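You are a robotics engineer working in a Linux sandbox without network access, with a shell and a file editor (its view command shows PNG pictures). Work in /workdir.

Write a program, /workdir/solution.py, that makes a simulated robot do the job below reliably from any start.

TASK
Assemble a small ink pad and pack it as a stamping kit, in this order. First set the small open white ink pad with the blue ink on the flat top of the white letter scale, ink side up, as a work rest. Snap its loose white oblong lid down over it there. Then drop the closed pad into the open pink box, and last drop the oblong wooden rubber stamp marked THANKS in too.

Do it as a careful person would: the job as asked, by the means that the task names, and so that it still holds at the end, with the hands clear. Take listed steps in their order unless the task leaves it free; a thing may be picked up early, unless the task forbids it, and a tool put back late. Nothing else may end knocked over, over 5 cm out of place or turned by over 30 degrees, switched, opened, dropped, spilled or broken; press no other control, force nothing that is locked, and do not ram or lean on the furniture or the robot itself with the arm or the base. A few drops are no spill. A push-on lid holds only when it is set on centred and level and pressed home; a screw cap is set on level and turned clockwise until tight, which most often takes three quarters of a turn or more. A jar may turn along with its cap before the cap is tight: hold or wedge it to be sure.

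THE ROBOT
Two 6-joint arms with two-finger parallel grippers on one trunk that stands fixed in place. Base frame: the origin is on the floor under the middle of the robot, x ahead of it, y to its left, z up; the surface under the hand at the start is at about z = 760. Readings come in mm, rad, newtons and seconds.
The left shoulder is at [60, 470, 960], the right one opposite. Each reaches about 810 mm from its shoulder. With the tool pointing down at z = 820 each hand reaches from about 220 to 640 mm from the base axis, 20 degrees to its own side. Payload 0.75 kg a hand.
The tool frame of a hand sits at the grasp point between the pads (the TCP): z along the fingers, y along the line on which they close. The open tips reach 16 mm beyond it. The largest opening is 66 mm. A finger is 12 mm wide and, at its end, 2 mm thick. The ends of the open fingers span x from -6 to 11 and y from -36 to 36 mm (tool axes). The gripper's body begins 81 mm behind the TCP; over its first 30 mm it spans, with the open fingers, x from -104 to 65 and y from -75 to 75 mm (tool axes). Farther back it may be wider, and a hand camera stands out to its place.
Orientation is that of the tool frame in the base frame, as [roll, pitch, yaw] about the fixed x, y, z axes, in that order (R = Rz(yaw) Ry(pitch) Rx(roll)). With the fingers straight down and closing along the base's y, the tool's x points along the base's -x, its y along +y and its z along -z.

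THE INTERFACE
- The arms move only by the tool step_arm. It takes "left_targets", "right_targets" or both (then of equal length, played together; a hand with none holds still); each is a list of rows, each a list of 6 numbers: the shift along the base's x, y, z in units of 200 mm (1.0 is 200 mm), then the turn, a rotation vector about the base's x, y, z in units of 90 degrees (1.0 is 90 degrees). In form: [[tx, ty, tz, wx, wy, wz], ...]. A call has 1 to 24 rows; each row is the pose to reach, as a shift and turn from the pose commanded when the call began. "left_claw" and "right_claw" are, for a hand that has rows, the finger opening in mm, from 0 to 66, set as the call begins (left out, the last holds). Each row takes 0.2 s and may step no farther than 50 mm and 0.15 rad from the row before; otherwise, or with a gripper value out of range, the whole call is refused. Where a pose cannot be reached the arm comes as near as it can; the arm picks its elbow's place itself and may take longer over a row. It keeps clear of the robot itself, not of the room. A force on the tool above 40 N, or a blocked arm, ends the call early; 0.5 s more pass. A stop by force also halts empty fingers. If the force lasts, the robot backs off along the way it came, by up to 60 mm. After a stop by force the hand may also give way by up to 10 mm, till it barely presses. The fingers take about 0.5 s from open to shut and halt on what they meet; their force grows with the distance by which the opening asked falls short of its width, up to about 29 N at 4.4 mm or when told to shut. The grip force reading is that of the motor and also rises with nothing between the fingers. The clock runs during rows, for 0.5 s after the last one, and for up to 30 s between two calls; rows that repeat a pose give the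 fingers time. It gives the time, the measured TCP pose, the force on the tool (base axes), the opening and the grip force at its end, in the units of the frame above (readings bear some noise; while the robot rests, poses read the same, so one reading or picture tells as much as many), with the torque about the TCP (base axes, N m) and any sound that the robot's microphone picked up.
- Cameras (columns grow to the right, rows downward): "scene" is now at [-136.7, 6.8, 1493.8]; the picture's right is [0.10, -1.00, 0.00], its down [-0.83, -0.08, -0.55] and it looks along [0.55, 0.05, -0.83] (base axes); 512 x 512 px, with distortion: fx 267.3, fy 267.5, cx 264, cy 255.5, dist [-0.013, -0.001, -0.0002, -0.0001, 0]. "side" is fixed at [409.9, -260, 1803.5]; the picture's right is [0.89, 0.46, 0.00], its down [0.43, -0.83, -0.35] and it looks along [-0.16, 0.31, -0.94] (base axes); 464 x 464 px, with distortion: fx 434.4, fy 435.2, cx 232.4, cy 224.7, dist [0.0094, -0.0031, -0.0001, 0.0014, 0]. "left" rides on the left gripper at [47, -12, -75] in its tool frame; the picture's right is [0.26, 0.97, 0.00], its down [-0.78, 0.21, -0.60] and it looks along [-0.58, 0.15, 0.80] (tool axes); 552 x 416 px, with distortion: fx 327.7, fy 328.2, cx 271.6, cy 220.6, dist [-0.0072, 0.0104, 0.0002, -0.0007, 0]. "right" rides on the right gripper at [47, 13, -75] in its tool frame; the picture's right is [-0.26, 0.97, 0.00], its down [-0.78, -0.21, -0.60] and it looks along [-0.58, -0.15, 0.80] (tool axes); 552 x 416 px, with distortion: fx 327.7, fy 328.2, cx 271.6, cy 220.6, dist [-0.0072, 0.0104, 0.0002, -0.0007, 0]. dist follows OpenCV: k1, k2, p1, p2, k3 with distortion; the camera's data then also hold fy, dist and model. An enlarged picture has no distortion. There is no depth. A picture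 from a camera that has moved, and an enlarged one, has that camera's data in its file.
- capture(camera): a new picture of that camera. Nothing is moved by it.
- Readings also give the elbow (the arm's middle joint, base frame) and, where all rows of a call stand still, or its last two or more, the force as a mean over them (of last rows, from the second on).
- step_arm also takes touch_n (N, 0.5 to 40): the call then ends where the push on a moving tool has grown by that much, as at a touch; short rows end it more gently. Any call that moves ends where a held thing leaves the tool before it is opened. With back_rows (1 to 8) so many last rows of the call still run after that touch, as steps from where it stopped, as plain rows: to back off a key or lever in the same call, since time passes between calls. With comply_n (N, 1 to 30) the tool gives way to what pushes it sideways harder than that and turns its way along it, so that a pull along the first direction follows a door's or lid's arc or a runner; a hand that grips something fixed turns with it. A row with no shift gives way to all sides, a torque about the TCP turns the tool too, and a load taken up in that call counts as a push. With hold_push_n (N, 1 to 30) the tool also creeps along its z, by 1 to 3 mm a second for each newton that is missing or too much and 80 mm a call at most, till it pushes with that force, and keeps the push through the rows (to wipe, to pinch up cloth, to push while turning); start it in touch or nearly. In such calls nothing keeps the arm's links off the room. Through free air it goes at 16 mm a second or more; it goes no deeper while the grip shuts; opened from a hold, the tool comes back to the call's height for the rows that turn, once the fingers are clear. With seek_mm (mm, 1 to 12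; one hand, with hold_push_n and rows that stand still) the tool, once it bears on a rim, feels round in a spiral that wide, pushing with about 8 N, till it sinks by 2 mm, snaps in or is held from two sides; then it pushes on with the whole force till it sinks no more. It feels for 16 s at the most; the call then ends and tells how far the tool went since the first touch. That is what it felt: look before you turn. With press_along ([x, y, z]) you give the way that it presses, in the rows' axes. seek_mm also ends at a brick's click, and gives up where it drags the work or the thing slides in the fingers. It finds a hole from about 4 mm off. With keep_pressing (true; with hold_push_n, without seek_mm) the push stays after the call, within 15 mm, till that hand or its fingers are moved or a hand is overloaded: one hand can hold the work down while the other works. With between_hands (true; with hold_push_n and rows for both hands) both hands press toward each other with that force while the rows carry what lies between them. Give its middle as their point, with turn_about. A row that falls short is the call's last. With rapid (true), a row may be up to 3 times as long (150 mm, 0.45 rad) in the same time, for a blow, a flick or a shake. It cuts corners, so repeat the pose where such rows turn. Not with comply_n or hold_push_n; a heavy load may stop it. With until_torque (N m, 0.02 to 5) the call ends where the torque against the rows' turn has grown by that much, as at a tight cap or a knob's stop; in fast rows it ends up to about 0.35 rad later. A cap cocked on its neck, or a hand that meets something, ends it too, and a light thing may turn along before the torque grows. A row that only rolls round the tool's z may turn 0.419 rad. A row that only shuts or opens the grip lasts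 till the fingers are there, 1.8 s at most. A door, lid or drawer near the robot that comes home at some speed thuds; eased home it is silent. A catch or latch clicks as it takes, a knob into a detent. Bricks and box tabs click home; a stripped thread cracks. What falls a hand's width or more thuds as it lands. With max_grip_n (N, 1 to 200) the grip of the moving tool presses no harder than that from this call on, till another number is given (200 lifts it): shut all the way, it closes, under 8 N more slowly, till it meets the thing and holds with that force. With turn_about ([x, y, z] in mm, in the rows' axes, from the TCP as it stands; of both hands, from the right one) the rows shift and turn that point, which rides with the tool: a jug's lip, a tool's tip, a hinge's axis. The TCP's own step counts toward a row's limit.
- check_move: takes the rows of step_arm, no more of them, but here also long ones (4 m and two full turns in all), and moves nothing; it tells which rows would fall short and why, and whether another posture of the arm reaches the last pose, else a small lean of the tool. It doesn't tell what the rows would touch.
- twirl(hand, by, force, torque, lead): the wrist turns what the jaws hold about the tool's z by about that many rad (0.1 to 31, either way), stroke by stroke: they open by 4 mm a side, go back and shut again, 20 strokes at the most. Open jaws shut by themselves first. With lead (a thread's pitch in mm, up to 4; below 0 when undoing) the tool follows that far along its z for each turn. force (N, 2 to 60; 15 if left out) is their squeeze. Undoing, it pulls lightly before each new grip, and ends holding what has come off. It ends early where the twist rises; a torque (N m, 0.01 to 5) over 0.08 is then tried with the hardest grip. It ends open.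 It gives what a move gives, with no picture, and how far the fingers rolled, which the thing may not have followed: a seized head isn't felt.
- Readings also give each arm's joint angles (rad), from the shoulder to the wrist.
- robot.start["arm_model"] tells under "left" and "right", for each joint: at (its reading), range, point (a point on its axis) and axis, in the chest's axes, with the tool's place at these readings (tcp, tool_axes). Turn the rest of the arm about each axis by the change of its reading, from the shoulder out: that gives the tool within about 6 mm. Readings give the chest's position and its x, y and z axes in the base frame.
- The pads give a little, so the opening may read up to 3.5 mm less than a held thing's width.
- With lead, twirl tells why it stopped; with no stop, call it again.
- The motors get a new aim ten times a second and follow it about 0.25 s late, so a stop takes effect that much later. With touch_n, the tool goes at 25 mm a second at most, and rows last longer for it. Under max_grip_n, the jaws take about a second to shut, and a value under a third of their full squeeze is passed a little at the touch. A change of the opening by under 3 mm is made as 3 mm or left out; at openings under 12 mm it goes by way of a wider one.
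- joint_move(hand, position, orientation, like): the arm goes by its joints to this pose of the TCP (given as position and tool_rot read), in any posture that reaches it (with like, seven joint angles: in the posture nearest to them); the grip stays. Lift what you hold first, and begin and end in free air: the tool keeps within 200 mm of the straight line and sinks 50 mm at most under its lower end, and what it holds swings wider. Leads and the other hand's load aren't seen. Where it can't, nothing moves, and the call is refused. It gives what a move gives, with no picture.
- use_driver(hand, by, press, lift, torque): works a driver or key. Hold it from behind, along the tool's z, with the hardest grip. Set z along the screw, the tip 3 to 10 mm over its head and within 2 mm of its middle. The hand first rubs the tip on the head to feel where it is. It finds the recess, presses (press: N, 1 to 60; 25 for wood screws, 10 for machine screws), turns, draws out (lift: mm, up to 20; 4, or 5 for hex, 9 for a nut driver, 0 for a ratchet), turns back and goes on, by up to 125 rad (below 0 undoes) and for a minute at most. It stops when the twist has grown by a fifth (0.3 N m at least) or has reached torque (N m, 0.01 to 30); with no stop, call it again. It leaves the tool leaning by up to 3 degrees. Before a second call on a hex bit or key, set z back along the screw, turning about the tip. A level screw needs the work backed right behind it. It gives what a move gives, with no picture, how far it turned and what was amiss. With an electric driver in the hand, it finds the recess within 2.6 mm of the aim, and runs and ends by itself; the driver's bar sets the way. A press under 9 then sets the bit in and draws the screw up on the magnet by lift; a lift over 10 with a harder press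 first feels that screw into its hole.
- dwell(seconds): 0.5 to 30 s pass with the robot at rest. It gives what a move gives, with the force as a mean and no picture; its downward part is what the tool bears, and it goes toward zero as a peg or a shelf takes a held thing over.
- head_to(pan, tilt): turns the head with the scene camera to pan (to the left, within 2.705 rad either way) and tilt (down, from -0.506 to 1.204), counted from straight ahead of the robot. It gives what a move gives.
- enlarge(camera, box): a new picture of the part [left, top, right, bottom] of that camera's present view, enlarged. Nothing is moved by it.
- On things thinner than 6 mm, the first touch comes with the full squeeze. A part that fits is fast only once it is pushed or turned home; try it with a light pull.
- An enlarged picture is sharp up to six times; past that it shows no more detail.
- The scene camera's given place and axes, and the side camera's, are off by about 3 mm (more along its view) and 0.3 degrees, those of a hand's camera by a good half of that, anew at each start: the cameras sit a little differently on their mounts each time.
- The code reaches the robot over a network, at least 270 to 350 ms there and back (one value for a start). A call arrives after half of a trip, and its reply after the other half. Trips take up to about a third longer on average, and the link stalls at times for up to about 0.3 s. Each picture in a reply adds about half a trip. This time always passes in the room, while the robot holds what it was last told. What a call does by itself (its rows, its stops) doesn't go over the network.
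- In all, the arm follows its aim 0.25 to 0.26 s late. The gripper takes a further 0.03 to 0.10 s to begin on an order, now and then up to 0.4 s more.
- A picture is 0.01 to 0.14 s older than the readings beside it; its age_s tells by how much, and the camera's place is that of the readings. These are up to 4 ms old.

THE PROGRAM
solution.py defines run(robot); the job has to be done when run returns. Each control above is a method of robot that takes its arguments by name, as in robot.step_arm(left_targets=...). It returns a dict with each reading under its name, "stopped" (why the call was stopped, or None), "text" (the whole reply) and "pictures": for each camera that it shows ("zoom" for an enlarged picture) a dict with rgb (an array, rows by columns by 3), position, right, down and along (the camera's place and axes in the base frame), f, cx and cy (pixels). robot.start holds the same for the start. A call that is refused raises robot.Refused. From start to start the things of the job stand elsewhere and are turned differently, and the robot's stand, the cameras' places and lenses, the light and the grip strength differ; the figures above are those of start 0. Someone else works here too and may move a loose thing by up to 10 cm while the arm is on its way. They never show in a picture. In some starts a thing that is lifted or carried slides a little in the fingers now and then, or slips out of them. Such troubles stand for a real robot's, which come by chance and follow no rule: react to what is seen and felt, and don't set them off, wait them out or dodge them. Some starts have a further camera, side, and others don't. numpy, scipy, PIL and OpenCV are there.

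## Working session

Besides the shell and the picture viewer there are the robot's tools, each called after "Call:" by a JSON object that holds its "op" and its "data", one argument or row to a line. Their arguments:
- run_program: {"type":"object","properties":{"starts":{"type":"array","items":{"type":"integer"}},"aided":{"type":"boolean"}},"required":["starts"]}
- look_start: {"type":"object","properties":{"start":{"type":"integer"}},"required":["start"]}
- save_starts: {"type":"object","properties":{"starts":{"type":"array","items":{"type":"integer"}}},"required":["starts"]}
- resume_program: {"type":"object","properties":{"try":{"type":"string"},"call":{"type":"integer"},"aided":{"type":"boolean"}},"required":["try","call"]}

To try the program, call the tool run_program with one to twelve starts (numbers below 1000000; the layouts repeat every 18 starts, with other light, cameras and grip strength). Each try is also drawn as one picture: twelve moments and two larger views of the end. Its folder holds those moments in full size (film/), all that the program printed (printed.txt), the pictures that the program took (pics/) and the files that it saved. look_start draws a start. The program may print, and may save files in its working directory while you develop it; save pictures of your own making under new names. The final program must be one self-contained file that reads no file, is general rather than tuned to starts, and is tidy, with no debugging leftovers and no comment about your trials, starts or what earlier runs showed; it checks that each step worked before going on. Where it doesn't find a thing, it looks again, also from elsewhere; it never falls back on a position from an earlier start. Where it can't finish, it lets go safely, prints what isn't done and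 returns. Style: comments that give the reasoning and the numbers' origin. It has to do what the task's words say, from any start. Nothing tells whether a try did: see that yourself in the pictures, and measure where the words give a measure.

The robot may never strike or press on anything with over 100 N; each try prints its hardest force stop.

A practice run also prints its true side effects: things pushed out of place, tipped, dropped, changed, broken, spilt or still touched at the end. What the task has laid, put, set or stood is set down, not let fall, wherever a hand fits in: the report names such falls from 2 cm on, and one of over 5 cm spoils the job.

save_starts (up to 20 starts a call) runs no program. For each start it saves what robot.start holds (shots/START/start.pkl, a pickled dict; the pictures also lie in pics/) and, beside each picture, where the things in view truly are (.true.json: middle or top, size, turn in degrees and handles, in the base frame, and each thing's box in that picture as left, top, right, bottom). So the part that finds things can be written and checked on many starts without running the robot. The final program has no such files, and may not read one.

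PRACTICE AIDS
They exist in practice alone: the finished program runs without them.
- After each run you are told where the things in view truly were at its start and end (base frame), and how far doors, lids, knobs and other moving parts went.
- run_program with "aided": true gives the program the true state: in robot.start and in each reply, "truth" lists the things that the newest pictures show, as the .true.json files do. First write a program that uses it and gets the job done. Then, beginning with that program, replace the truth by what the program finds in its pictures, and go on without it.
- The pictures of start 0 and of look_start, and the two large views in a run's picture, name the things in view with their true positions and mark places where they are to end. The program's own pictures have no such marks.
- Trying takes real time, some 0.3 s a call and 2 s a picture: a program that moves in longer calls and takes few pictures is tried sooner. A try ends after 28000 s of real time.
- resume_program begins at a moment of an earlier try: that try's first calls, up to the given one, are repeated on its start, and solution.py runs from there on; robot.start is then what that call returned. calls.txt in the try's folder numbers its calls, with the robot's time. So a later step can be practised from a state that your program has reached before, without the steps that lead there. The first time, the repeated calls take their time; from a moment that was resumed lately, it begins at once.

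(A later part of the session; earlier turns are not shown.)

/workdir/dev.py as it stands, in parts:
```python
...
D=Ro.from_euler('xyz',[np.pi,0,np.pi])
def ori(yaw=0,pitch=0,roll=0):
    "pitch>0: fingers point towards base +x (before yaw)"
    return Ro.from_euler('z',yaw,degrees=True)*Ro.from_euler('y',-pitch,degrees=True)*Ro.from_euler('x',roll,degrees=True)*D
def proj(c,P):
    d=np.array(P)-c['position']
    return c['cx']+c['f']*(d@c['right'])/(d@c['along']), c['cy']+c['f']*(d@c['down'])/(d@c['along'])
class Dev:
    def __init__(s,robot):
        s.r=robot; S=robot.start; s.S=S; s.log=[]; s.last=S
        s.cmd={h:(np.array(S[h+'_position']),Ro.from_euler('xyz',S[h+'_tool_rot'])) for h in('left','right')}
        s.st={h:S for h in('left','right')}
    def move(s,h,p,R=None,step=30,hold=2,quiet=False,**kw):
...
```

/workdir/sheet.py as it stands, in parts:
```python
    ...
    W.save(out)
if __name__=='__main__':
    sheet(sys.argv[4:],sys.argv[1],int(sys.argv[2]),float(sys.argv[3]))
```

Call:
{"op": "run_program", "data": {
  "starts": [0]
}}

```text
start 0: the program ran to its end; ended at 82 s after 61 calls; force stops 0; side effects: none; picture: runs/004_start0/film.png
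truly, at the start (base frame, mm): blue dye ink pad middle [345.0, 450.0, 767.0], turned -101.0 degrees; letter scale pan top [388.0, 170.0, 778.0], turned -90.0 degrees; gift box top [378.0, -95.0, 764.0], turned -136.0 degrees; wooden stamp middle [376.0, -282.0, 772.0], turned 102.0 degrees; gift box middle [378.0, -95.0, 808.0], turned -136.0 degrees; letter scale tare button middle [284.0, 115.0, 779.0], slid to -0.0 (shut 0.0, open 2.0); letter scale middle [370.0, 170.0, 769.0], turned -90.0 degrees; blue dye pad lid middle [460.0, 40.0, 766.0], turned -90.0 degrees
truly, at the end (base frame, mm): blue dye ink pad middle [345.0, 450.0, 767.0], turned -101.0 degrees; letter scale pan top [388.0, 170.0, 778.0], turned -90.0 degrees; gift box top [378.0, -95.0, 764.0], turned -136.0 degrees; wooden stamp middle [376.0, -282.0, 772.0], turned 102.0 degrees; gift box middle [378.0, -95.0, 808.0], turned -136.0 degrees; blue dye pad lid middle [460.0, 40.0, 766.0], turned -90.0 degrees; letter scale tare button middle [284.0, 115.0, 779.0], slid to -0.0 (shut 0.0, open 2.0); letter scale middle [370.0, 170.0, 769.0], turned -90.0 degrees; pink dye pad lid middle [589.0, -207.0, 778.0], turned -66.0 degrees; orange card flap middle [635.0, -75.0, 768.0], turned to -0.0 degrees (shut 0.0, open 178.0); pink dye ink pad middle [589.0, -207.0, 773.0], turned -66.0 degrees; coral dye pad lid middle [606.0, -244.0, 778.0], turned -66.0 degrees; coral dye ink pad middle [606.0, -244.0, 773.0], turned -66.0 degrees; orange greeting card middle [677.0, -88.0, 767.0], turned -111.0 degrees; yellow blending tool middle [560.0, -355.0, 796.0], turned -90.0 degrees; glass craft mat middle [695.0, -3.0, 763.0], turned -90.0 degrees
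truly, parts that move: letter scale tare button slides from 0 (shut) to 2 (open) mm: -0 at the start, -0 to -0 on the way, -0 at the end; leaf folder flap turns from 0 (shut) to 178 (open) degrees: -0 at the start, -0 to -0 on the way, -0 at the end; flower folder flap turns from 0 (shut) to 178 (open) degrees: -0 at the start, -0 to -0 on the way, -0 at the end; peach card blank front turns from 0 (shut) to 178 (open) degrees: 2.4 at the start, 2.4 to 2.4 on the way, 2.4 at the end; dragonfly greeting card front turns from 0 (shut) to 178 (open) degrees: -0 at the start, -0 to -0 on the way, -0 at the end; orange card flap turns from 0 (shut) to 178 (open) degrees: -0 at the start, -0 to -0 on the way, -0 at the end; top paper chest drawer slides from 0 (shut) to 495 (open) mm: 0 at the start, 0 to 0 on the way, 0 at the end
 38.9 0.1 
CMD left [420 250 900] [3.142 0.    3.142] -> [415.9, 251.7, 890.4] [3.133, -0.019, -3.136] F [13.4, -9.2, -1.4] w 66.1 0.0 
CMD left [388 170 950] [3.142 0.    3.142] -> [384.8, 174.3, 943.4] [3.137, -0.007, 3.141] F [-5.5, 5.6, -6.0] w 66.1 0.0 
CMD left [388 170 880] [3.142 0.    3.142] -> [385.7, 172.4, 883.9] [-3.133, 0.009, -3.14] F [2.6, -1.7, 5.9] w 66.1 0.0 
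CMD left [388 170 830] [3.142 0.    3.142] -> [385.9, 172.1, 834.7] [-3.133, 0.009, -3.14] F [3.6, -2.9, 5.5] w 66.1 0.1 
CMD left [388 170 880] [3.142 0.    3.142] -> [382.0, 175.6, 865.2] [3.124, -0.019, -3.14] F [0.2, 0.4, -8.8] w 66.1 0.0 
CMD left [388 170 880] [3.142 0.    2.356] -> [382.6, 174.8, 869.0] [-3.128, -0.028, 2.363] F [0.5, -1.4, -4.8] w 66.1 0.2 
CMD left [388 170 880] [-3.142  0.    -2.356] -> [383.7, 174.7, 869.9] [3.117, 0.008, -2.362] F [0.0, 0.3, -5.0] w 66.1 0.0 
CMD left [388 170 880] [3.142 0.349 3.142] -> [384.7, 174.0, 870.9] [3.126, 0.334, 3.136] F [9.1, -11.7, -3.4] w 66.1 0.0 
CMD left [388 170 880] [ 3.142 -0.262  3.142] -> [384.6, 172.5, 880.4] [-3.138, -0.257, -3.14] F [-12.9, 10.1, -0.6] w 66.1 0.2 
CMD left [388 170 880] [2.88  0.    3.142] -> [386.4, 172.6, 878.7] [2.883, -0.002, -3.141] F [5.9, -5.7, 2.8] w 66.1 0.1 
CMD left [388 170 880] [-2.88   0.    -3.142] -> [383.6, 173.3, 869.4] [-2.896, -0.021, 3.14] F [12.4, -10.6, -2.0] w 66.1 0.0 
CMD left [450  60 920] [3.142 0.    3.142] -> [449.1, 63.7, 918.2] [-3.14, -0.002, -3.142] F [-19.4, 20.1, -5.2] w 66.1 0.1 
CMD left [460  60 890] [3.142 0.262 3.142] -> [455.8, 64.9, 868.9] [3.114, 0.239, 3.133] F [16.7, -18.5, -0.9] w 66.1 0.0 
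CMD left [460 170 860] [3.142 0.    3.142] -> [455.9, 172.9, 843.8] [3.131, -0.019, -3.142] F [14.8, -12.2, -4.1] w 66.1 0.0 
CMD left [520 250 880] [3.142 0.    3.142] -> [513.1, 252.8, 866.4] [3.138, -0.021, -3.141] F [-5.2, 1.6, -5.9] w 66.1 0.0 
CMD left [450 350 880] [3.142 0.    3.142] -> [445.7, 351.3, 872.1] [-3.14, -0.024, 3.14] F [14.7, -5.0, -2.1] w 66.1 0.0 
CMD left [345 450 900] [3.142 0.    2.618] -> [344.4, 450.4, 899.4] [-3.119, -0.009, 2.618] F [11.6, -1.6, -3.4] w 66.1 0.0 
CMD left [300 300 900] [3.142 0.    2.793] -> [295.6, 304.5, 903.1] [-3.131, -0.002, 2.794] F [-7.6, 6.9, 0.3] w 66.1 0.0 
CMD left [300 100 930] [3.142 0.    3.142] -> [298.1, 104.8, 930.9] [-3.136, 0.005, -3.142] F [-7.2, 12.2, -2.4] w 66.1 0.0 
CMD left [360 -50 960] [-2.88   0.    -3.142] -> [359.0, -46.7, 956.2] [-2.883, 0.004, -3.138] F [-16.0, 24.5, -7.2] w 66.1 0.1
```

```bash
cd /workdir; ls runs/004_start0 . ; python3 - <<'E'
import pickle,glob,numpy as np,cv2
f=glob.glob('runs/004_start0/**/log.pkl',recursive=True)+glob.glob('log.pkl'); print(f)
L=pickle.load(open(f[0],'rb'))['log']
g=[e['pic']['rgb'] for e in L if e['tag']=='grip']
g=[cv2.resize((255*(x/255.)**0.5).astype(np.uint8),(640,640)) for x in g]
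cv2.imwrite('pics/a.png',np.vstack([np.hstack(g[:2]),np.hstack(g[2:])])[...,::-1])
E
```

```text
.:
__pycache__
dev.py
lib0.py
pics
runs
sheet.py
shots
solution.py
start0

runs/004_start0:
calls.txt
film
film.png
log.pkl
pics
printed.txt
solution.py
['runs/004_start0/log.pkl']
```

View /workdir/pics/a.png

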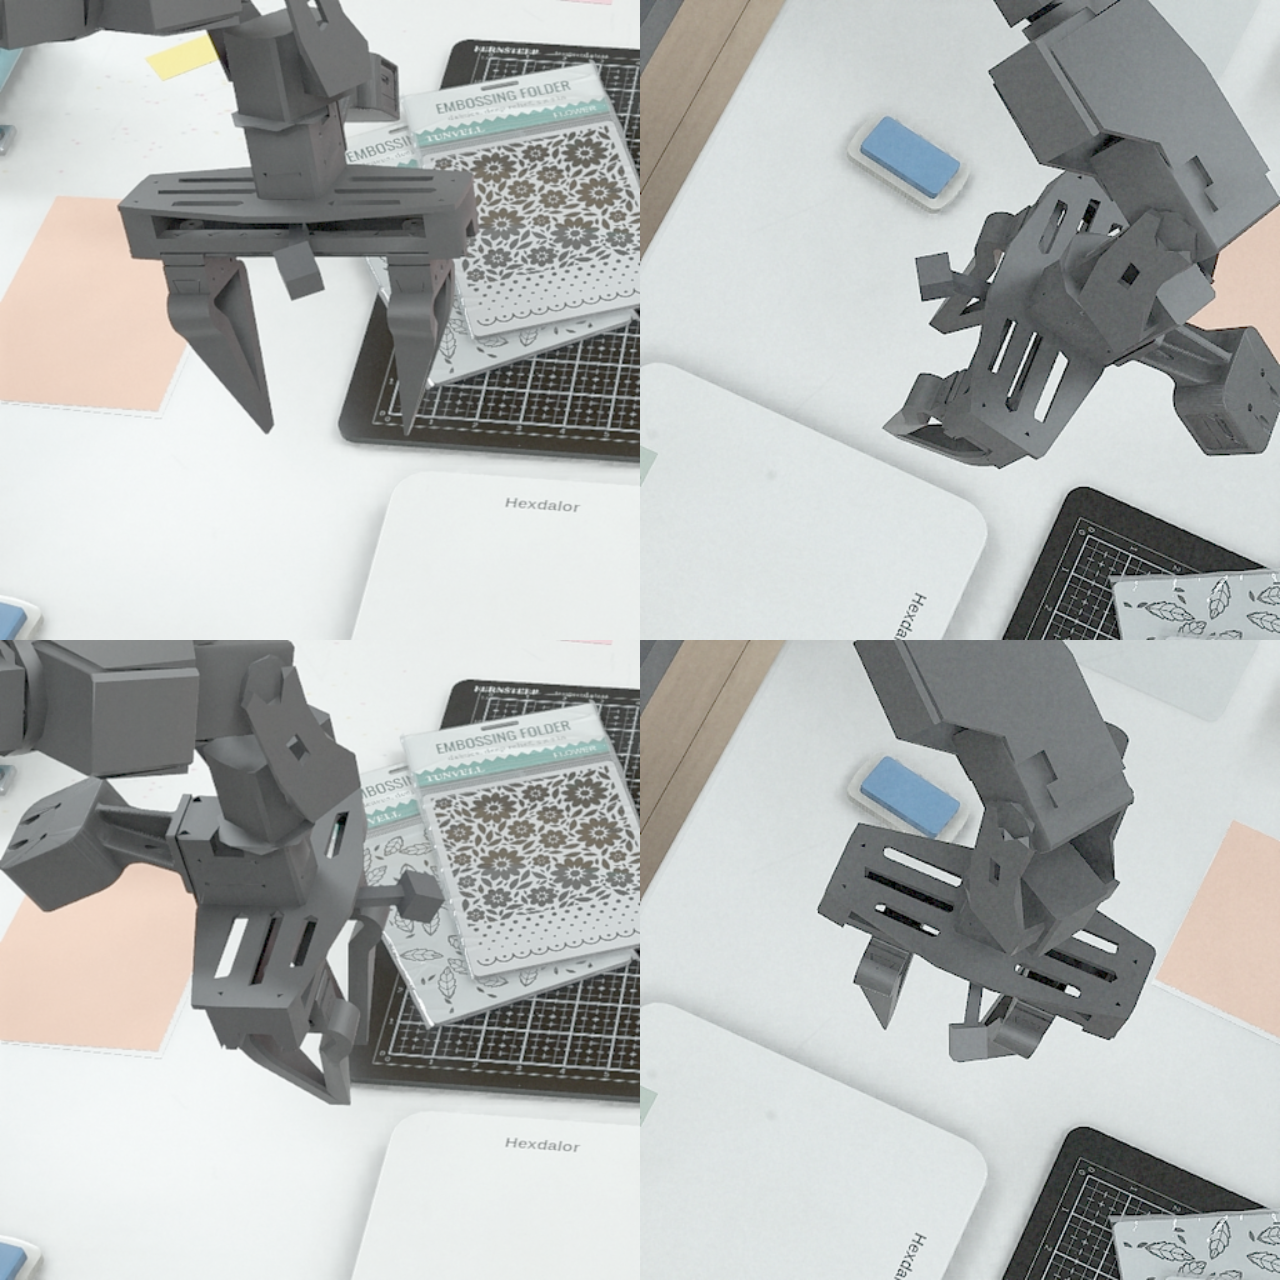

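```bash
cd /workdir; cat > kin.py <<'E'
import numpy as np
from scipy.spatial.transform import Rotation as Ro
J=[0,1,3,4,5,6]
def rot(a,t): return Ro.from_rotvec(np.array(a)*t).as_matrix()
class Kin:
    def __init__(s,S,h):
        m=S['arm_model'][h]; c=np.array(S['chest position'])
        s.q0=np.array(m['at'])[J]; s.ax=np.array(m['axis'])[J]; s.ax/=np.linalg.norm(s.ax,axis=1)[:,None]
        s.pt=np.array(m['point'])[J]+c; s.tcp=np.array(m['tcp'])+c; s.R=Ro.from_matrix(np.array(m['tool_axes']).T).as_matrix(); s.rng=np.array(m['range'])[J]
    def fk(s,q,full=False):
        R=np.eye(3); t=np.zeros(3); A=[];P=[]
        for a,p,d in zip(s.ax,s.pt,q-s.q0):
            A.append(R@a);P.append(R@p+t)
            r=rot(a,d); t=t+R@(p-r@p); R=R@r
        p=R@s.tcp+t
        if full:
            A=np.array(A);P=np.array(P); return p,R@s.R,np.vstack([np.cross(A,p-P).T,A.T]),P
        return p,R@s.R
    def ik(s,p,R,q):
        q=np.array(q,float)
        for i in range(60):
            p1,R1,Jc,_=s.fk(q,True)
            e=np.r_[p-p1,200*Ro.from_matrix(R@R1.T).as_rotvec()]; Jc[3:]*=200
            if np.abs(e).max()<1e-3: break
            dq=np.linalg.solve(Jc.T@Jc+np.eye(6)*1,Jc.T@e); q+=dq*min(1,0.3/np.abs(dq).max())
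        return q,np.abs(e).max()
E
cat > ba.py <<'E'
import pickle,sys,numpy as np,cv2
from scipy.spatial.transform import Rotation as Ro
from scipy.optimize import least_squares
from scipy.sparse import lil_matrix
def camR(p): 
    return Ro.from_matrix(np.array([p['right'],p['down'],p['along']]).T).as_matrix()
def project(p,R,c,P):
    d=(P-c)@R; x=d[...,0]/d[...,2]; y=d[...,1]/d[...,2]
    if 'dist' in p:
        k1,k2,p1,p2,k3=p['dist']; r=x*x+y*y; g=1+k1*r+k2*r*r
        x,y=x*g+2*p1*x*y+p2*(r+2*x*x),y*g+p1*(r+2*y*y)+2*p2*x*y
    return np.stack([p['cx']+p['f']*x,p['cy']+p.get('fy',p['f'])*y],-1)
def run(f):
    L=pickle.load(open(f,'rb')); E=[e for e in L['log'] if e['tag'] in('ref','cal')]
    S=1.5; X,Y=np.meshgrid(np.arange(230,950,1/S),np.arange(-350,600,1/S),indexing='ij'); G=np.stack([X,Y,X*0+770],-1)
    sift=cv2.SIFT_create(contrastThreshold=0.02); F=[]
    for e in E:
        p=e['pic']; R=camR(p); uv=project(p,R,p['position'],G).astype(np.float32); dep=(G-p['position'])@R[:,2]
        uv[dep<20]=-100
        g=cv2.cvtColor(p['rgb'],cv2.COLOR_RGB2GRAY); m=np.full(g.shape,255,np.uint8)
        if e['tag']=='cal':
            cv2.fillPoly(m,[np.array([(0,118),(175,108),(175,150),(25,416),(0,416)]),np.array([(378,163),(552,258),(552,416),(400,416),(358,195)])],0)
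        w=cv2.remap(g,uv[...,0],uv[...,1],cv2.INTER_CUBIC); mm=cv2.erode(cv2.remap(m,uv[...,0],uv[...,1],cv2.INTER_NEAREST),np.ones((15,15)))
        if e['tag']=='cal': mm[dep>520]=0
        k,d=sift.detectAndCompute(w,mm); pt=np.array([a.pt for a in k]).reshape(-1,2)
        W=np.c_[230+pt[:,1]/S,-350+pt[:,0]/S,np.full(len(pt),770.)]
        F.append((W,d,project(p,R,p['position'],W)))
    pairs=[]
    for i in range(len(E)):
        for j in range(i):
            if F[i][1] is None or F[j][1] is None or len(F[j][1])<2: continue
            ms=[a for a,b in cv2.BFMatcher().knnMatch(F[i][1],F[j][1],k=2) if a.distance<0.7*b.distance and np.linalg.norm(F[i][0][a.queryIdx]-F[j][0][a.trainIdx])<60]
            if len(ms)<10: continue
            a=np.array([m.queryIdx for m in ms]);b=np.array([m.trainIdx for m in ms])
            H,ok=cv2.findHomography(F[i][0][a,:2],F[j][0][b,:2],cv2.RANSAC,5)
            if ok is None or ok.sum()<8: continue
            ok=ok.ravel()>0; idx=np.random.default_rng(0).permutation(np.nonzero(ok)[0])[:60]
            pairs.append((i,j,F[i][2][a[idx]],F[j][2][b[idx]],F[i][0][a[idx]]))
    def rays(p,uv):
        if 'dist' in p: n=cv2.undistortPoints(uv[:,None].astype(float),np.array([[p['f'],0,p['cx']],[0,p['fy'],p['cy']],[0,0,1]]),np.array(p['dist']))[:,0]
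        else: n=(uv-[p['cx'],p['cy']])/p['f']
        v=np.c_[n,np.ones(len(n))]; return v/np.linalg.norm(v,axis=1)[:,None]
    PR=[(i,j,rays(E[i]['pic'],a),rays(E[j]['pic'],b),W) for i,j,a,b,W in pairs]
    ids={}; idx=[]
    for k,e in enumerate(E): idx.append(ids.setdefault(e['cam'] if e['tag']=='ref' else k,len(ids)))
    R0=[camR(e['pic']) for e in E]
    def pose(x,k): v=x[idx[k]*6:idx[k]*6+6]; return Ro.from_rotvec(v[3:]/300).as_matrix()@R0[k],E[k]['pic']['position']+v[:3]
    def res(x):
        PS=[pose(x,k) for k in range(len(E))]; out=[]
        for i,j,a,b,W in PR:
            (Ri,ci),(Rj,cj)=PS[i],PS[j]; u=a@Ri.T; v=b@Rj.T
            A=ci+u*((769-ci[2])/u[:,2])[:,None]; B=cj+v*((769-cj[2])/v[:,2])[:,None]
            par=(u/u[:,2:]-v/v[:,2:])[:,:2]; d=(A-B)[:,:2]
            h=-(d*par).sum(1)/((par*par).sum(1)+(0.3/5)**2)
            out.append(np.r_[(d+par*h[:,None]).ravel()/0.3,h/5])
        for n,k in ids.items(): out.append(x[k*6:k*6+6]/(np.array([2,2,2,1,1,1])*0.1 if n in('scene',) else np.array([3,3,3,1.5,1.5,1.5]) if n=='side' else 30))
        return np.concatenate(out)
    r=least_squares(res,np.zeros(6*len(ids)),loss='soft_l1',max_nfev=40)
    print('med',np.median(np.abs(r.fun)),'side',r.x[ids['side']*6:][:6].round(1) if 'side' in ids else '')
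    out=[]
    for k,e in enumerate(E):
        if e['tag']!='cal': continue
        R,c=pose(r.x,k); n=sum(len(a) for i,j,a,b,W in PR if k in(i,j)); h=e['cam']
        dR=R@R0[k].T; st=e['state'][h]; tcp=c+dR@(np.array(st[h+'_position'])-e['pic']['position'])
        print(n,st[h+'_position'],np.degrees(st[h+'_tool_rot']).round(0),'dTCP',(tcp-st[h+'_position']).round(1),'dRot',np.degrees(Ro.from_matrix(dR).as_rotvec()).round(2))
        out.append(dict(e,n=n,R=R,c=c,dR=dR,tcp=tcp))
    pickle.dump(dict(out=out,start=L['start']),open(f.replace('log.pkl','ba.pkl'),'wb'))
if __name__=='__main__': run(sys.argv[1])
E
time python3 ba.py runs/004_start0/log.pkl
python3 - <<'E'
import pickle,numpy as np
from kin import *
B=pickle.load(open('runs/004_start0/ba.pkl','rb')); K=Kin(B['start'],'left')
np.set_printoptions(linewidth=200,suppress=True)
for e in B['out']:
    st=e['state']['left']; q=np.array(st['left_joint angles'])[J]; p=np.array(st['left_position']); R=Ro.from_euler('xyz',st['left_tool_rot']).as_matrix()
    qr,_=K.ik(p,R,q); qc,_=K.ik(*e['cmd']['left'],q); qt,_=K.ik(e['tcp'],e['dR']@R,q)
    print(q.round(2),'fk',(K.fk(q)[0]-p).round(1),'read-cmd',(1000*(qr-qc)).round(0),'true-read',(1000*(qt-qr)).round(0))
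E
```

```text
med 0.1438349460913081 side [ -50.1  261.2 -686.3   -3.4   11.6    8.2]
1262 [384.8, 174.3, 943.4] [180.  -0. 180.] dTCP [ -20.3  -25.5 -166.7] dRot [-3.32  1.77  2.29]
1252 [385.7, 172.4, 883.9] [-180.    1. -180.] dTCP [ -20.3  -24.8 -126.1] dRot [-3.23  1.71  2.75]
1049 [385.9, 172.1, 834.7] [-180.    1. -180.] dTCP [-20.5 -24.2 -93.4] dRot [-3.09  1.45  3.08]
1194 [382.0, 175.6, 865.2] [ 179.   -1. -180.] dTCP [ -19.3  -25.2 -114.4] dRot [-3.24  1.66  2.86]
794 [382.6, 174.8, 869.0] [-179.   -2.  135.] dTCP [ -21.9  -50.  -116.1] dRot [-3.42  1.63  2.68]
423 [383.7, 174.7, 869.9] [ 179.    0. -135.] dTCP [ -35.3   -5.2 -118.3] dRot [-3.24  1.29  2.87]
1019 [384.7, 174.0, 870.9] [179.  19. 180.] dTCP [  -6.   -22.7 -106.2] dRot [-2.88  1.92  2.69]
921 [384.6, 172.5, 880.4] [-180.  -15. -180.] dTCP [ -33.3  -25.7 -129.9] dRot [-3.48  1.7   2.81]
1169 [386.4, 172.6, 878.7] [ 165.   -0. -180.] dTCP [ -22.4  -12.1 -121. ] dRot [-3.2   2.05  2.45]
1276 [383.6, 173.3, 869.4] [-166.   -1.  180.] dTCP [ -18.6  -36.5 -116.4] dRot [-3.1   1.23  3.29]
1319 [449.1, 63.7, 918.2] [-180.   -0. -180.] dTCP [ -61.7   48.1 -150.3] dRot [-3.24  1.95  1.62]
1155 [455.8, 64.9, 868.9] [178.  14. 180.] dTCP [ -56.    50.  -108.9] dRot [-3.01  2.04  2.08]
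1308 [455.9, 172.9, 843.8] [ 179.   -1. -180.] dTCP [ -68.4  -23.9 -100.4] dRot [-3.35  1.45  2.7 ]
1112 [513.1, 252.8, 866.4] [ 180.   -1. -180.] dTCP [-106.4  -77.2 -115.7] dRot [-3.48  0.91  2.54]
551 [445.7, 351.3, 872.1] [-180.   -1.  180.] dTCP [ -61.9 -143.4 -119.5] dRot [-3.29  0.53  3.15]
359 [344.4, 450.4, 899.4] [-179.   -1.  150.] dTCP [   6.9 -226.6 -135.3] dRot [-3.43  0.23  2.91]
959 [295.6, 304.5, 903.1] [-179.   -0.  160.] dTCP [  39.6 -125.  -138.3] dRot [-3.15  1.39  3.3 ]
1118 [298.1, 104.8, 930.9] [-180.    0. -180.] dTCP [  37.5   20.2 -157.4] dRot [-2.85  2.37  2.48]
603 [359.0, -46.7, 956.2] [-165.    0. -180.] dTCP [  -0.8  109.4 -173.9] dRot [-2.91  2.41  1.54]
[0.74 0.33 1.52 0.   1.3  0.74] fk [ 0.1 -0.3  0.1] read-cmd [ -3.  -6.  32.   1. -18.  -4.] true-read [  45.  265.  188.   86. -471.   26.]
[0.74 0.39 1.63 0.   1.11 0.74] fk [-0.2 -0.   0.5] read-cmd [ -1. -23.  23.   0. -13.   1.] true-read [  45.  237.   90.   87. -345.   32.]
[0.74 0.47 1.69 0.   0.97 0.74] fk [ 0.2 -0.2  0.2] read-cmd [ -0. -23.  23.   0. -12.   1.] true-read [  47.  193.   38.   82. -252.   40.]
[0.74 0.43 1.64 0.   1.1  0.74] fk [0.4 0.1 0.3] read-cmd [ -0.  14.  33.  -0. -21.   1.] true-read [  44.  225.   62.   88. -306.   30.]
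[ 0.74  0.42  1.63  0.01  1.11 -0.05] fk [ 0.3 -0.2  0.6] read-cmd [-5. 12. 21. 14. -5. -5.] true-read [  85.  262.   -9.   90. -278.   67.]
[ 0.74  0.42  1.63 -0.01  1.11  1.53] fk [-0.1 -0.   0.6] read-cmd [  3.  11.  20. -10.  -7.   2.] true-read [  39.  170.  190.   83. -384.   29.]
[ 0.86  0.3   1.86 -0.36  0.8   1.09] fk [0.1 0.1 0.7] read-cmd [-1. 11. 15.  1. -5. -0.] true-read [  25.  258.   -1.  -60. -247.  192.]
[0.67 0.52 1.44 0.16 1.38 0.62] fk [0.5 0.2 0.3] read-cmd [  0. -18.  29.   1. -17.  -0.] true-read [  57.  201.  146.  126. -365.  -31.]
[ 0.82  0.52  1.45 -0.18  1.36  0.87] fk [-0.3 -0.7  0.1] read-cmd [ -3.  -9.  19.   3. -12.  -1.] true-read [  22.  188.  115.   64. -313.   72.]
[0.65 0.34 1.79 0.27 0.9  0.49] fk [ 0.3 -0.4  0.1] read-cmd [ 0. 16. 13.  0. -2. -2.] true-read [  75.  264.   44.  194. -326.  -83.]
[0.81 0.84 0.73 0.   1.57 0.81] fk [ 0.1 -0.1  0.4] read-cmd [ -4. -22.  47.   3. -25.  -5.] true-read [  -3. -121.  770.   81. -665.  -26.]
[ 0.87  0.75  1.08 -0.21  1.19  0.93] fk [ 0.4 -0.2  0.8] read-cmd [ -0.  21.  30.  -1. -16.   2.] true-read [  -1.  -61.  527.   -4. -471.  128.]
[0.64 0.63 1.36 0.   1.17 0.64] fk [-0.   0.4 -0. ] read-cmd [ -1.  20.  22.   3. -21.  -3.] true-read [ 104.   74.  262.   88. -358.   89.]
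[0.44 0.63 1.29 0.01 1.25 0.44] fk [ 0.4 -0.5  0.9] read-cmd [ -1.   4.  40.   6. -24.  -3.] true-read [ 230.   52.  359.   88. -438.  210.]
[0.3  0.32 1.79 0.01 1.06 0.29] fk [ 0.3 -0.4  0.3] read-cmd [ -4.  13.  10.  10.  -1. -11.] true-read [ 354.  267.   41.   94. -339.  335.]
[ 0.06 -0.07  2.22  0.02  1.01 -0.48] fk [ 0.1 -0.3  0.5] read-cmd [-13.  10.  -9.  19.  17. -23.] true-read [ 606.  547. -220.  104. -372.  569.]
[ 0.61 -0.08  2.22  0.01  1.    0.25] fk [-0.  -0.3  0.7] read-cmd [-11. -25.  17.  13.   8. -17.] true-read [ 175.  597. -302.   92. -318.  159.]
[ 1.    0.32  1.58 -0.    1.24  0.99] fk [-0.3 -0.3  0.1] read-cmd [ -2. -22.  30.  -1. -16.  -2.] true-read [-125.  274.  145.   88. -429. -142.]
[1.   0.78 0.72 0.14 1.41 1.  ] fk [ 0.  -0.6  0.1] read-cmd [  0. -24.  57.  -5. -32.  -1.] true-read [-150. -130.  878.  218. -714. -363.]
real	1m25.128s
user	1m57.236s
sys	0m1.491s
```

```bash
cd /workdir; python3 - <<'E'
s=open('ba.py').read()
s=s.replace("out.append(np.r_[(d+par*h[:,None]).ravel()/0.3,h/5])","sc=np.sqrt(((A-A.mean(0))**2).sum()/((W-W.mean(0))**2).sum()); out.append(np.r_[(d+par*h[:,None]).ravel()/0.3,h/5]/sc)")
s=s.replace("*0.1 if n in","*0.001 if n in").replace("np.array([3,3,3,1.5,1.5,1.5]) if","0.1*np.array([3,3,3,1.5,1.5,1.5]) if").replace("[:60]","[:40]").replace("max_nfev=40","max_nfev=20")
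open('ba.py','w').write(s)
E
time python3 ba.py runs/004_start0/log.pkl
cat > ba2.py <<'E'
import pickle,numpy as np,sys
from kin import *
B=pickle.load(open(sys.argv[1],'rb'))
np.set_printoptions(linewidth=200,suppress=True)
for e in B['out']:
    h=e['cam'];K=Kin(B['start'],h)
    st=e['state'][h]; q=np.array(st[h+'_joint angles'])[J]; p=np.array(st[h+'_position']); R=Ro.from_euler('xyz',st[h+'_tool_rot']).as_matrix()
    qr,_=K.ik(p,R,q); qc,_=K.ik(*e['cmd'][h],q); qt,_=K.ik(e['tcp'],e['dR']@R,q)
    print(q.round(2),'true-read',(1000*(qt-qr)).round(0),'tool',(R.T@(e['tcp']-p)).round(1),np.degrees(R.T@Ro.from_matrix(e['dR']).as_rotvec()).round(1))
E
python3 ba2.py runs/004_start0/ba.pkl
```

```text
med 0.8975186907654401 side [-0.8 -1.1  1.7  1.8  2.6 -4.4]
903 [384.8, 174.3, 943.4] [180.  -0. 180.] dTCP [-1.5 -2.6 -1. ] dRot [-0.74  0.21  0.1 ]
896 [385.7, 172.4, 883.9] [-180.    1. -180.] dTCP [-0.4  0.2 -0.3] dRot [-0.44  0.04  0.55]
793 [385.9, 172.1, 834.7] [-180.    1. -180.] dTCP [ 0.1  2.5 -0.1] dRot [-0.23 -0.12  0.85]
880 [382.0, 175.6, 865.2] [ 179.   -1. -180.] dTCP [-0.1  1.2 -0.2] dRot [-0.44  0.    0.67]
650 [382.6, 174.8, 869.0] [-179.   -2.  135.] dTCP [ 0.4  0.7 -0.2] dRot [-0.56  0.05  0.71]
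399 [383.7, 174.7, 869.9] [ 179.    0. -135.] dTCP [-0.7  0.9 -0.6] dRot [-0.01  0.14  0.38]
769 [384.7, 174.0, 870.9] [179.  19. 180.] dTCP [-2.1  3.  -2.1] dRot [-0.02  0.41  0.49]
722 [384.6, 172.5, 880.4] [-180.  -15. -180.] dTCP [ 0.6 -0.7  0. ] dRot [-0.52 -0.17  0.63]
845 [386.4, 172.6, 878.7] [ 165.   -0. -180.] dTCP [-2.  -0.1 -2.9] dRot [-0.36  0.48  0.23]
914 [383.6, 173.3, 869.4] [-166.   -1.  180.] dTCP [2.5 2.4 1.9] dRot [-0.36 -0.44  1.06]
940 [449.1, 63.7, 918.2] [-180.   -0. -180.] dTCP [-1.3 -3.4 -2.5] dRot [-0.73  0.74 -0.27]
840 [455.8, 64.9, 868.9] [178.  14. 180.] dTCP [-2.5 -0.9 -4.5] dRot [-0.14  0.78  0.16]
930 [455.9, 172.9, 843.8] [ 179.   -1. -180.] dTCP [0.4 0.4 0.9] dRot [-0.48 -0.17  0.53]
833 [513.1, 252.8, 866.4] [ 180.   -1. -180.] dTCP [ 1.6 -2.1  4.5] dRot [-0.56 -0.72  0.1 ]
462 [445.7, 351.3, 872.1] [-180.   -1.  180.] dTCP [ 5.  -1.   6.4] dRot [-0.47 -1.37  0.17]
318 [344.4, 450.4, 899.4] [-179.   -1.  150.] dTCP [ 7.2 -0.4  8.1] dRot [-0.8  -1.9   0.61]
756 [295.6, 304.5, 903.1] [-179.   -0.  160.] dTCP [2.3 0.1 2.3] dRot [-0.62 -0.47  0.64]
849 [298.1, 104.8, 930.9] [-180.    0. -180.] dTCP [-2.9 -0.4 -3.8] dRot [-0.14  0.9   0.3 ]
530 [359.0, -46.7, 956.2] [-165.    0. -180.] dTCP [-3.9 -3.1 -4. ] dRot [-0.57  1.18 -0.29]
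[0.74 0.33 1.52 0.   1.3  0.74] true-read [  1.  -1.   5.  12. -10.  -1.] tool [ 1.5 -2.6  1. ] [ 0.7  0.2 -0.1]
[0.74 0.39 1.63 0.   1.11 0.74] true-read [-3. -3.  7.  7. -8.  4.] tool [0.4 0.2 0.3] [ 0.4  0.  -0.6]
[0.74 0.47 1.69 0.   0.97 0.74] true-read [ -5.  -6.  12.   2. -10.   9.] tool [-0.1  2.5  0.1] [ 0.2 -0.1 -0.8]
[0.74 0.43 1.64 0.   1.1  0.74] true-read [-5. -5. 10.  7. -9.  4.] tool [0.1 1.2 0.2] [ 0.4  0.  -0.7]
[ 0.74  0.42  1.63  0.01  1.11 -0.05] true-read [-5. -4.  7.  9. -9.  3.] tool [0.2 0.8 0.2] [ 0.5 -0.4 -0.7]
[ 0.74  0.42  1.63 -0.01  1.11  1.53] true-read [-1. -1.  5.  2. -1.  4.] tool [-0.2  1.1  0.6] [-0.1  0.1 -0.4]
[ 0.86  0.3   1.86 -0.36  0.8   1.09] true-read [-3. -3. 12.  5. -3.  4.] tool [2.7 3.  1.3] [-0.1  0.4 -0.5]
[0.67 0.52 1.44 0.16 1.38 0.62] true-read [ -3.  -3.   5.   7. -10.   4.] tool [-0.6 -0.7 -0.2] [ 0.7 -0.2 -0.5]
[ 0.82  0.52  1.45 -0.18  1.36  0.87] true-read [-1.  1.  8. 11. -8. -0.] tool [ 2.  -0.8  2.7] [ 0.4  0.5 -0.1]
[0.65 0.34 1.79 0.27 0.9  0.49] true-read [ -7.  -9.   8.   1. -11.   8.] tool [-2.4  1.8 -2.5] [ 0.4 -0.7 -0.9]
[0.81 0.84 0.73 0.   1.57 0.81] true-read [ -1.  10. -10.  18.  -0.  -5.] tool [ 1.3 -3.4  2.5] [0.7 0.7 0.3]
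[ 0.87  0.75  1.08 -0.21  1.19  0.93] true-read [ 1.  6.  1. 12. -1.  0.] tool [ 3.5 -1.1  3.7] [ 0.1  0.8 -0.2]
[0.64 0.63 1.36 0.   1.17 0.64] true-read [-3. -6.  7.  5. -9.  4.] tool [-0.4  0.4 -0.9] [ 0.5 -0.2 -0.5]
[0.44 0.63 1.29 0.01 1.25 0.44] true-read [ 1. -8. -2.  4. -6.  2.] tool [-1.5 -2.1 -4.5] [ 0.6 -0.7 -0.1]
[0.3  0.32 1.79 0.01 1.06 0.29] true-read [ -2. -11.  -8.   1.  -7.   1.] tool [-4.8 -1.  -6.5] [ 0.5 -1.4 -0.2]
[ 0.06 -0.07  2.22  0.02  1.01 -0.48] true-read [ -9. -15. -15.  15.  -4.  -6.] tool [-6.3  3.1 -8.3] [-0.2 -2.1 -0.6]
[ 0.61 -0.08  2.22  0.01  1.    0.25] true-read [-8. -7. -1.  5. -5.  1.] tool [-2.1  0.8 -2.3] [ 0.4 -0.7 -0.6]
[ 1.    0.32  1.58 -0.    1.24  0.99] true-read [-0.  4.  7. 15. -5. -0.] tool [ 3.  -0.4  3.7] [ 0.1  0.9 -0.3]
[1.   0.78 0.72 0.14 1.41 1.  ] true-read [ 1.  6.  4. 24. -7. -4.] tool [ 3.9 -2.   4.6] [ 0.6  1.2 -0. ]
real	1m9.659s
user	1m35.745s
sys	0m1.065s
```

```bash
cd /workdir; python3 - <<'E'
s=open('ba.py').read()
a=s.index("    def res(x):"); b=s.index("    out=[]\n    for k,e in enumerate(E):\n        if e['tag']!='cal'")
new='''    def pres(x,i,j,a,b,W):
        (Ri,ci),(Rj,cj)=pose(x,i),pose(x,j); u=a@Ri.T; v=b@Rj.T
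        A=ci+u*((769-ci[2])/u[:,2])[:,None]; B=cj+v*((769-cj[2])/v[:,2])[:,None]
        par=(u/u[:,2:]-v/v[:,2:])[:,:2]; d=(A-B)[:,:2]
        h=-(d*par).sum(1)/((par*par).sum(1)+(0.3/5)**2)
        sc=np.sqrt(((A-A.mean(0))**2).sum()/((W-W.mean(0))**2).sum())
        return np.c_[(d+par*h[:,None])/0.3,h/5]/sc
    x=np.zeros(6*len(ids)); pri=np.concatenate([np.array([2,2,2,1,1,1])*0.001 if n=='scene' else np.array([3,3,3,1.5,1.5,1.5]) if n=='side' else np.full(6,30) for n in ids])
    for it in range(25):
        H=np.diag(1/pri**2); g=x/pri**2; al=[]
        for P in PR:
            if idx[P[0]]==idx[P[1]]: continue
            r0=pres(x,*P); cols=np.r_[idx[P[0]]*6+np.arange(6),idx[P[1]]*6+np.arange(6)]; Jm=[]
            for c in cols:
                y=x.copy(); y[c]+=0.01; Jm.append(((pres(y,*P)-r0)/0.01).ravel())
            w=np.repeat(1/(1+(r0**2).sum(1)/max(4,3000*0.4**it)),3)*(3 if 'ref' in (E[P[0]]['tag'],E[P[1]]['tag']) else 1); Jm=np.array(Jm)
            H[np.ix_(cols,cols)]+=(Jm*w)@Jm.T; g[cols]+=(Jm*w)@r0.ravel(); al.append(np.abs(r0).ravel())
        dx=np.linalg.solve(H,g); x-=dx
        if it>9 and np.abs(dx).max()<0.03: break
    class r: pass
    r.x=x; print('it',it,'med',np.median(np.concatenate(al)),'side',x[ids['side']*6:][:6].round(1) if 'side' in ids else '')
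'''
open('ba.py','w').write(s[:a]+new+s[b:])
E
time python3 ba.py runs/004_start0/log.pkl; python3 ba2.py runs/004_start0/ba.pkl
```

```text
it 10 med 0.4835898047466304 side [-2.4  0.7 11.6  0.4 -2.   0.4]
903 [384.8, 174.3, 943.4] [180.  -0. 180.] dTCP [3.4 4.4 3.3] dRot [-2.9   0.58  1.34]
896 [385.7, 172.4, 883.9] [-180.    1. -180.] dTCP [4.2 5.1 3. ] dRot [-2.74  0.5   1.83]
793 [385.9, 172.1, 834.7] [-180.    1. -180.] dTCP [4.6 5.8 1.7] dRot [-2.66  0.31  2.11]
880 [382.0, 175.6, 865.2] [ 179.   -1. -180.] dTCP [4.5 5.7 2.7] dRot [-2.78  0.5   1.9 ]
650 [382.6, 174.8, 869.0] [-179.   -2.  135.] dTCP [5.  6.7 2.6] dRot [-2.93  0.52  1.75]
399 [383.7, 174.7, 869.9] [ 179.    0. -135.] dTCP [4.9 4.2 2.2] dRot [-2.63  0.47  1.95]
769 [384.7, 174.0, 870.9] [179.  19. 180.] dTCP [ 1.7  7.6 -0. ] dRot [-2.42  0.8   1.74]
722 [384.6, 172.5, 880.4] [-180.  -15. -180.] dTCP [6.2 4.6 4. ] dRot [-2.97  0.46  1.86]
845 [386.4, 172.6, 878.7] [ 165.   -0. -180.] dTCP [2.6 4.3 0.2] dRot [-2.74  0.92  1.48]
914 [383.6, 173.3, 869.4] [-166.   -1.  180.] dTCP [7.2 7.2 4.4] dRot [-2.63 -0.01  2.36]
940 [449.1, 63.7, 918.2] [-180.   -0. -180.] dTCP [6.  3.6 3.1] dRot [-2.86  0.82  0.6 ]
840 [455.8, 64.9, 868.9] [178.  14. 180.] dTCP [5.  4.7 0.8] dRot [-2.59  0.96  1.06]
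930 [455.9, 172.9, 843.8] [ 179.   -1. -180.] dTCP [6.4 5.7 2.7] dRot [-2.91  0.28  1.76]
833 [513.1, 252.8, 866.4] [ 180.   -1. -180.] dTCP [7.7 7.1 3.3] dRot [-3.03 -0.27  1.61]
462 [445.7, 351.3, 872.1] [-180.   -1.  180.] dTCP [6.7 8.2 2.3] dRot [-2.89 -0.76  2.17]
318 [344.4, 450.4, 899.4] [-179.   -1.  150.] dTCP [ 4.8 11.9  3.4] dRot [-2.89 -1.17  2.06]
756 [295.6, 304.5, 903.1] [-179.   -0.  160.] dTCP [1.8 6.7 1.8] dRot [-2.82  0.02  2.07]
849 [298.1, 104.8, 930.9] [-180.    0. -180.] dTCP [0.9 3.3 2.7] dRot [-2.42  1.15  1.48]
530 [359.0, -46.7, 956.2] [-165.    0. -180.] dTCP [4.4 3.3 5.6] dRot [-2.53  1.26  0.54]
[0.74 0.33 1.52 0.   1.3  0.74] true-read [-33. -21.  21.  47. -26. -23.] tool [-3.4  4.4 -3.3] [ 2.9  0.6 -1.3]
[0.74 0.39 1.63 0.   1.11 0.74] true-read [-34. -20.  22.  47. -27. -23.] tool [-4.3  5.1 -3. ] [ 2.7  0.5 -1.9]
[0.74 0.47 1.69 0.   0.97 0.74] true-read [-34. -18.  26.  48. -34. -24.] tool [-4.7  5.7 -1.7] [ 2.6  0.3 -2.1]
[0.74 0.43 1.64 0.   1.1  0.74] true-read [-36. -20.  24.  48. -29. -26.] tool [-4.4  5.7 -2.7] [ 2.8  0.5 -1.8]
[ 0.74  0.42  1.63  0.01  1.11 -0.05] true-read [-39. -22.  27.  50. -31. -34.] tool [ 1.3  8.2 -2.7] [ 2.5 -1.7 -1.7]
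[ 0.74  0.42  1.63 -0.01  1.11  1.53] true-read [-33. -15.  17.  45. -26. -20.] tool [-6.5 -0.4 -2.1] [ 1.5  2.2 -1.9]
[ 0.86  0.3   1.86 -0.36  0.8   1.09] true-read [-31. -21.  30.  42. -37. -15.] tool [-1.5  7.6  0.7] [ 1.7  0.8 -2.4]
[0.67 0.52 1.44 0.16 1.38 0.62] true-read [-37. -17.  17.  46. -21. -27.] tool [-4.9  4.5 -5.4] [ 3.3  0.5 -1. ]
[ 0.82  0.52  1.45 -0.18  1.36  0.87] true-read [-30. -19.  24.  43. -31. -18.] tool [-2.6  4.2  0.9] [ 2.7  1.3 -1.2]
[0.65 0.34 1.79 0.27 0.9  0.49] true-read [-39. -18.  22.  54. -24. -34.] tool [-7.1  5.8 -6.2] [ 2.7 -0.6 -2.2]
[0.81 0.84 0.73 0.   1.57 0.81] true-read [-28. -22.  31.  45. -34. -19.] tool [-6.   3.6 -3.2] [ 2.9  0.8 -0.6]
[ 0.87  0.75  1.08 -0.21  1.19  0.93] true-read [-27. -18.  28.  44. -36. -14.] tool [-5.   4.7  0.5] [ 2.3  1.  -1.6]
[0.64 0.63 1.36 0.   1.17 0.64] true-read [-35. -15.  18.  48. -28. -24.] tool [-6.4  5.7 -2.8] [ 2.9  0.3 -1.7]
[0.44 0.63 1.29 0.01 1.25 0.44] true-read [-37.  -8.   4.  49. -21. -27.] tool [-7.7  7.1 -3.4] [ 3.1 -0.3 -1.5]
[0.3  0.32 1.79 0.01 1.06 0.29] true-read [-46.  -7.   3.  52. -21. -36.] tool [-6.6  8.2 -2.5] [ 2.9 -0.8 -2.1]
[ 0.06 -0.07  2.22  0.02  1.01 -0.48] true-read [-76.  -6.  -5.  59.  -7. -73.] tool [ 1.8 12.6 -3.6] [ 1.9 -2.5 -2. ]
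[ 0.61 -0.08  2.22  0.01  1.    0.25] true-read [-52. -27.  24.  50. -23. -43.] tool [ 0.6  6.9 -1.8] [ 2.7 -1.  -2.1]
[ 1.    0.32  1.58 -0.    1.24  0.99] true-read [-24. -25.  29.  43. -28. -13.] tool [-0.9  3.3 -2.7] [ 2.4  1.1 -1.5]
[1.   0.78 0.72 0.14 1.41 1.  ] true-read [-24. -32.  49.  47. -39. -19.] tool [-4.4  1.7 -6.3] [ 2.5  1.1 -0.9]
real	0m32.670s
user	0m53.566s
sys	0m1.069s
```

```bash
cd /workdir
cat > solution.py <<'E'
import sys; sys.path.insert(0,'/workdir')
from dev import *
from kin import *
np.set_printoptions(linewidth=200,suppress=True)
def run(robot):
    d=Dev(robot); h='left'; K=Kin(robot.start,h); out=[]
    def rd(o):
        return K.ik(np.array(o[h+'_position']),Ro.from_euler('xyz',o[h+'_tool_rot']).as_matrix(),np.array(o[h+'_joint angles'])[J])[0]
    for P in [(388,170,860),(440,90,900),(380,400,860)]:
        d.move(h,P,ori())
        o=robot.joint_move(hand=h,position=list(P),orientation=[np.pi,0,np.pi]); print('jm',o[h+'_position'],o[h+'_tool_rot'])
        q0=K.ik(np.array(P),D.as_matrix(),rd(o))[0]
        for sg in ([1,1,-1,1,1,1],):
          for a in [60,50,40,30,20,10,0,-10,-20,-30,-40,-50,-60,-50,-40,-30,-20,-10,0,5,10,15,20,22,24,26,28,30,30,30]:
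            q=q0+np.array(sg)*a/1000*np.array([.6,1,1,1,1,1]); p,R=K.fk(q); o=d.move(h,p,Ro.from_matrix(R),quiet=True,hold=1)
            out.append((P,q,rd(o),o[h+'_wrist_force'],o[h+'_wrist_torque'],o['time']))
    pickle.dump(out,open('h.pkl','wb'))
E
```

```text
(no output)
```

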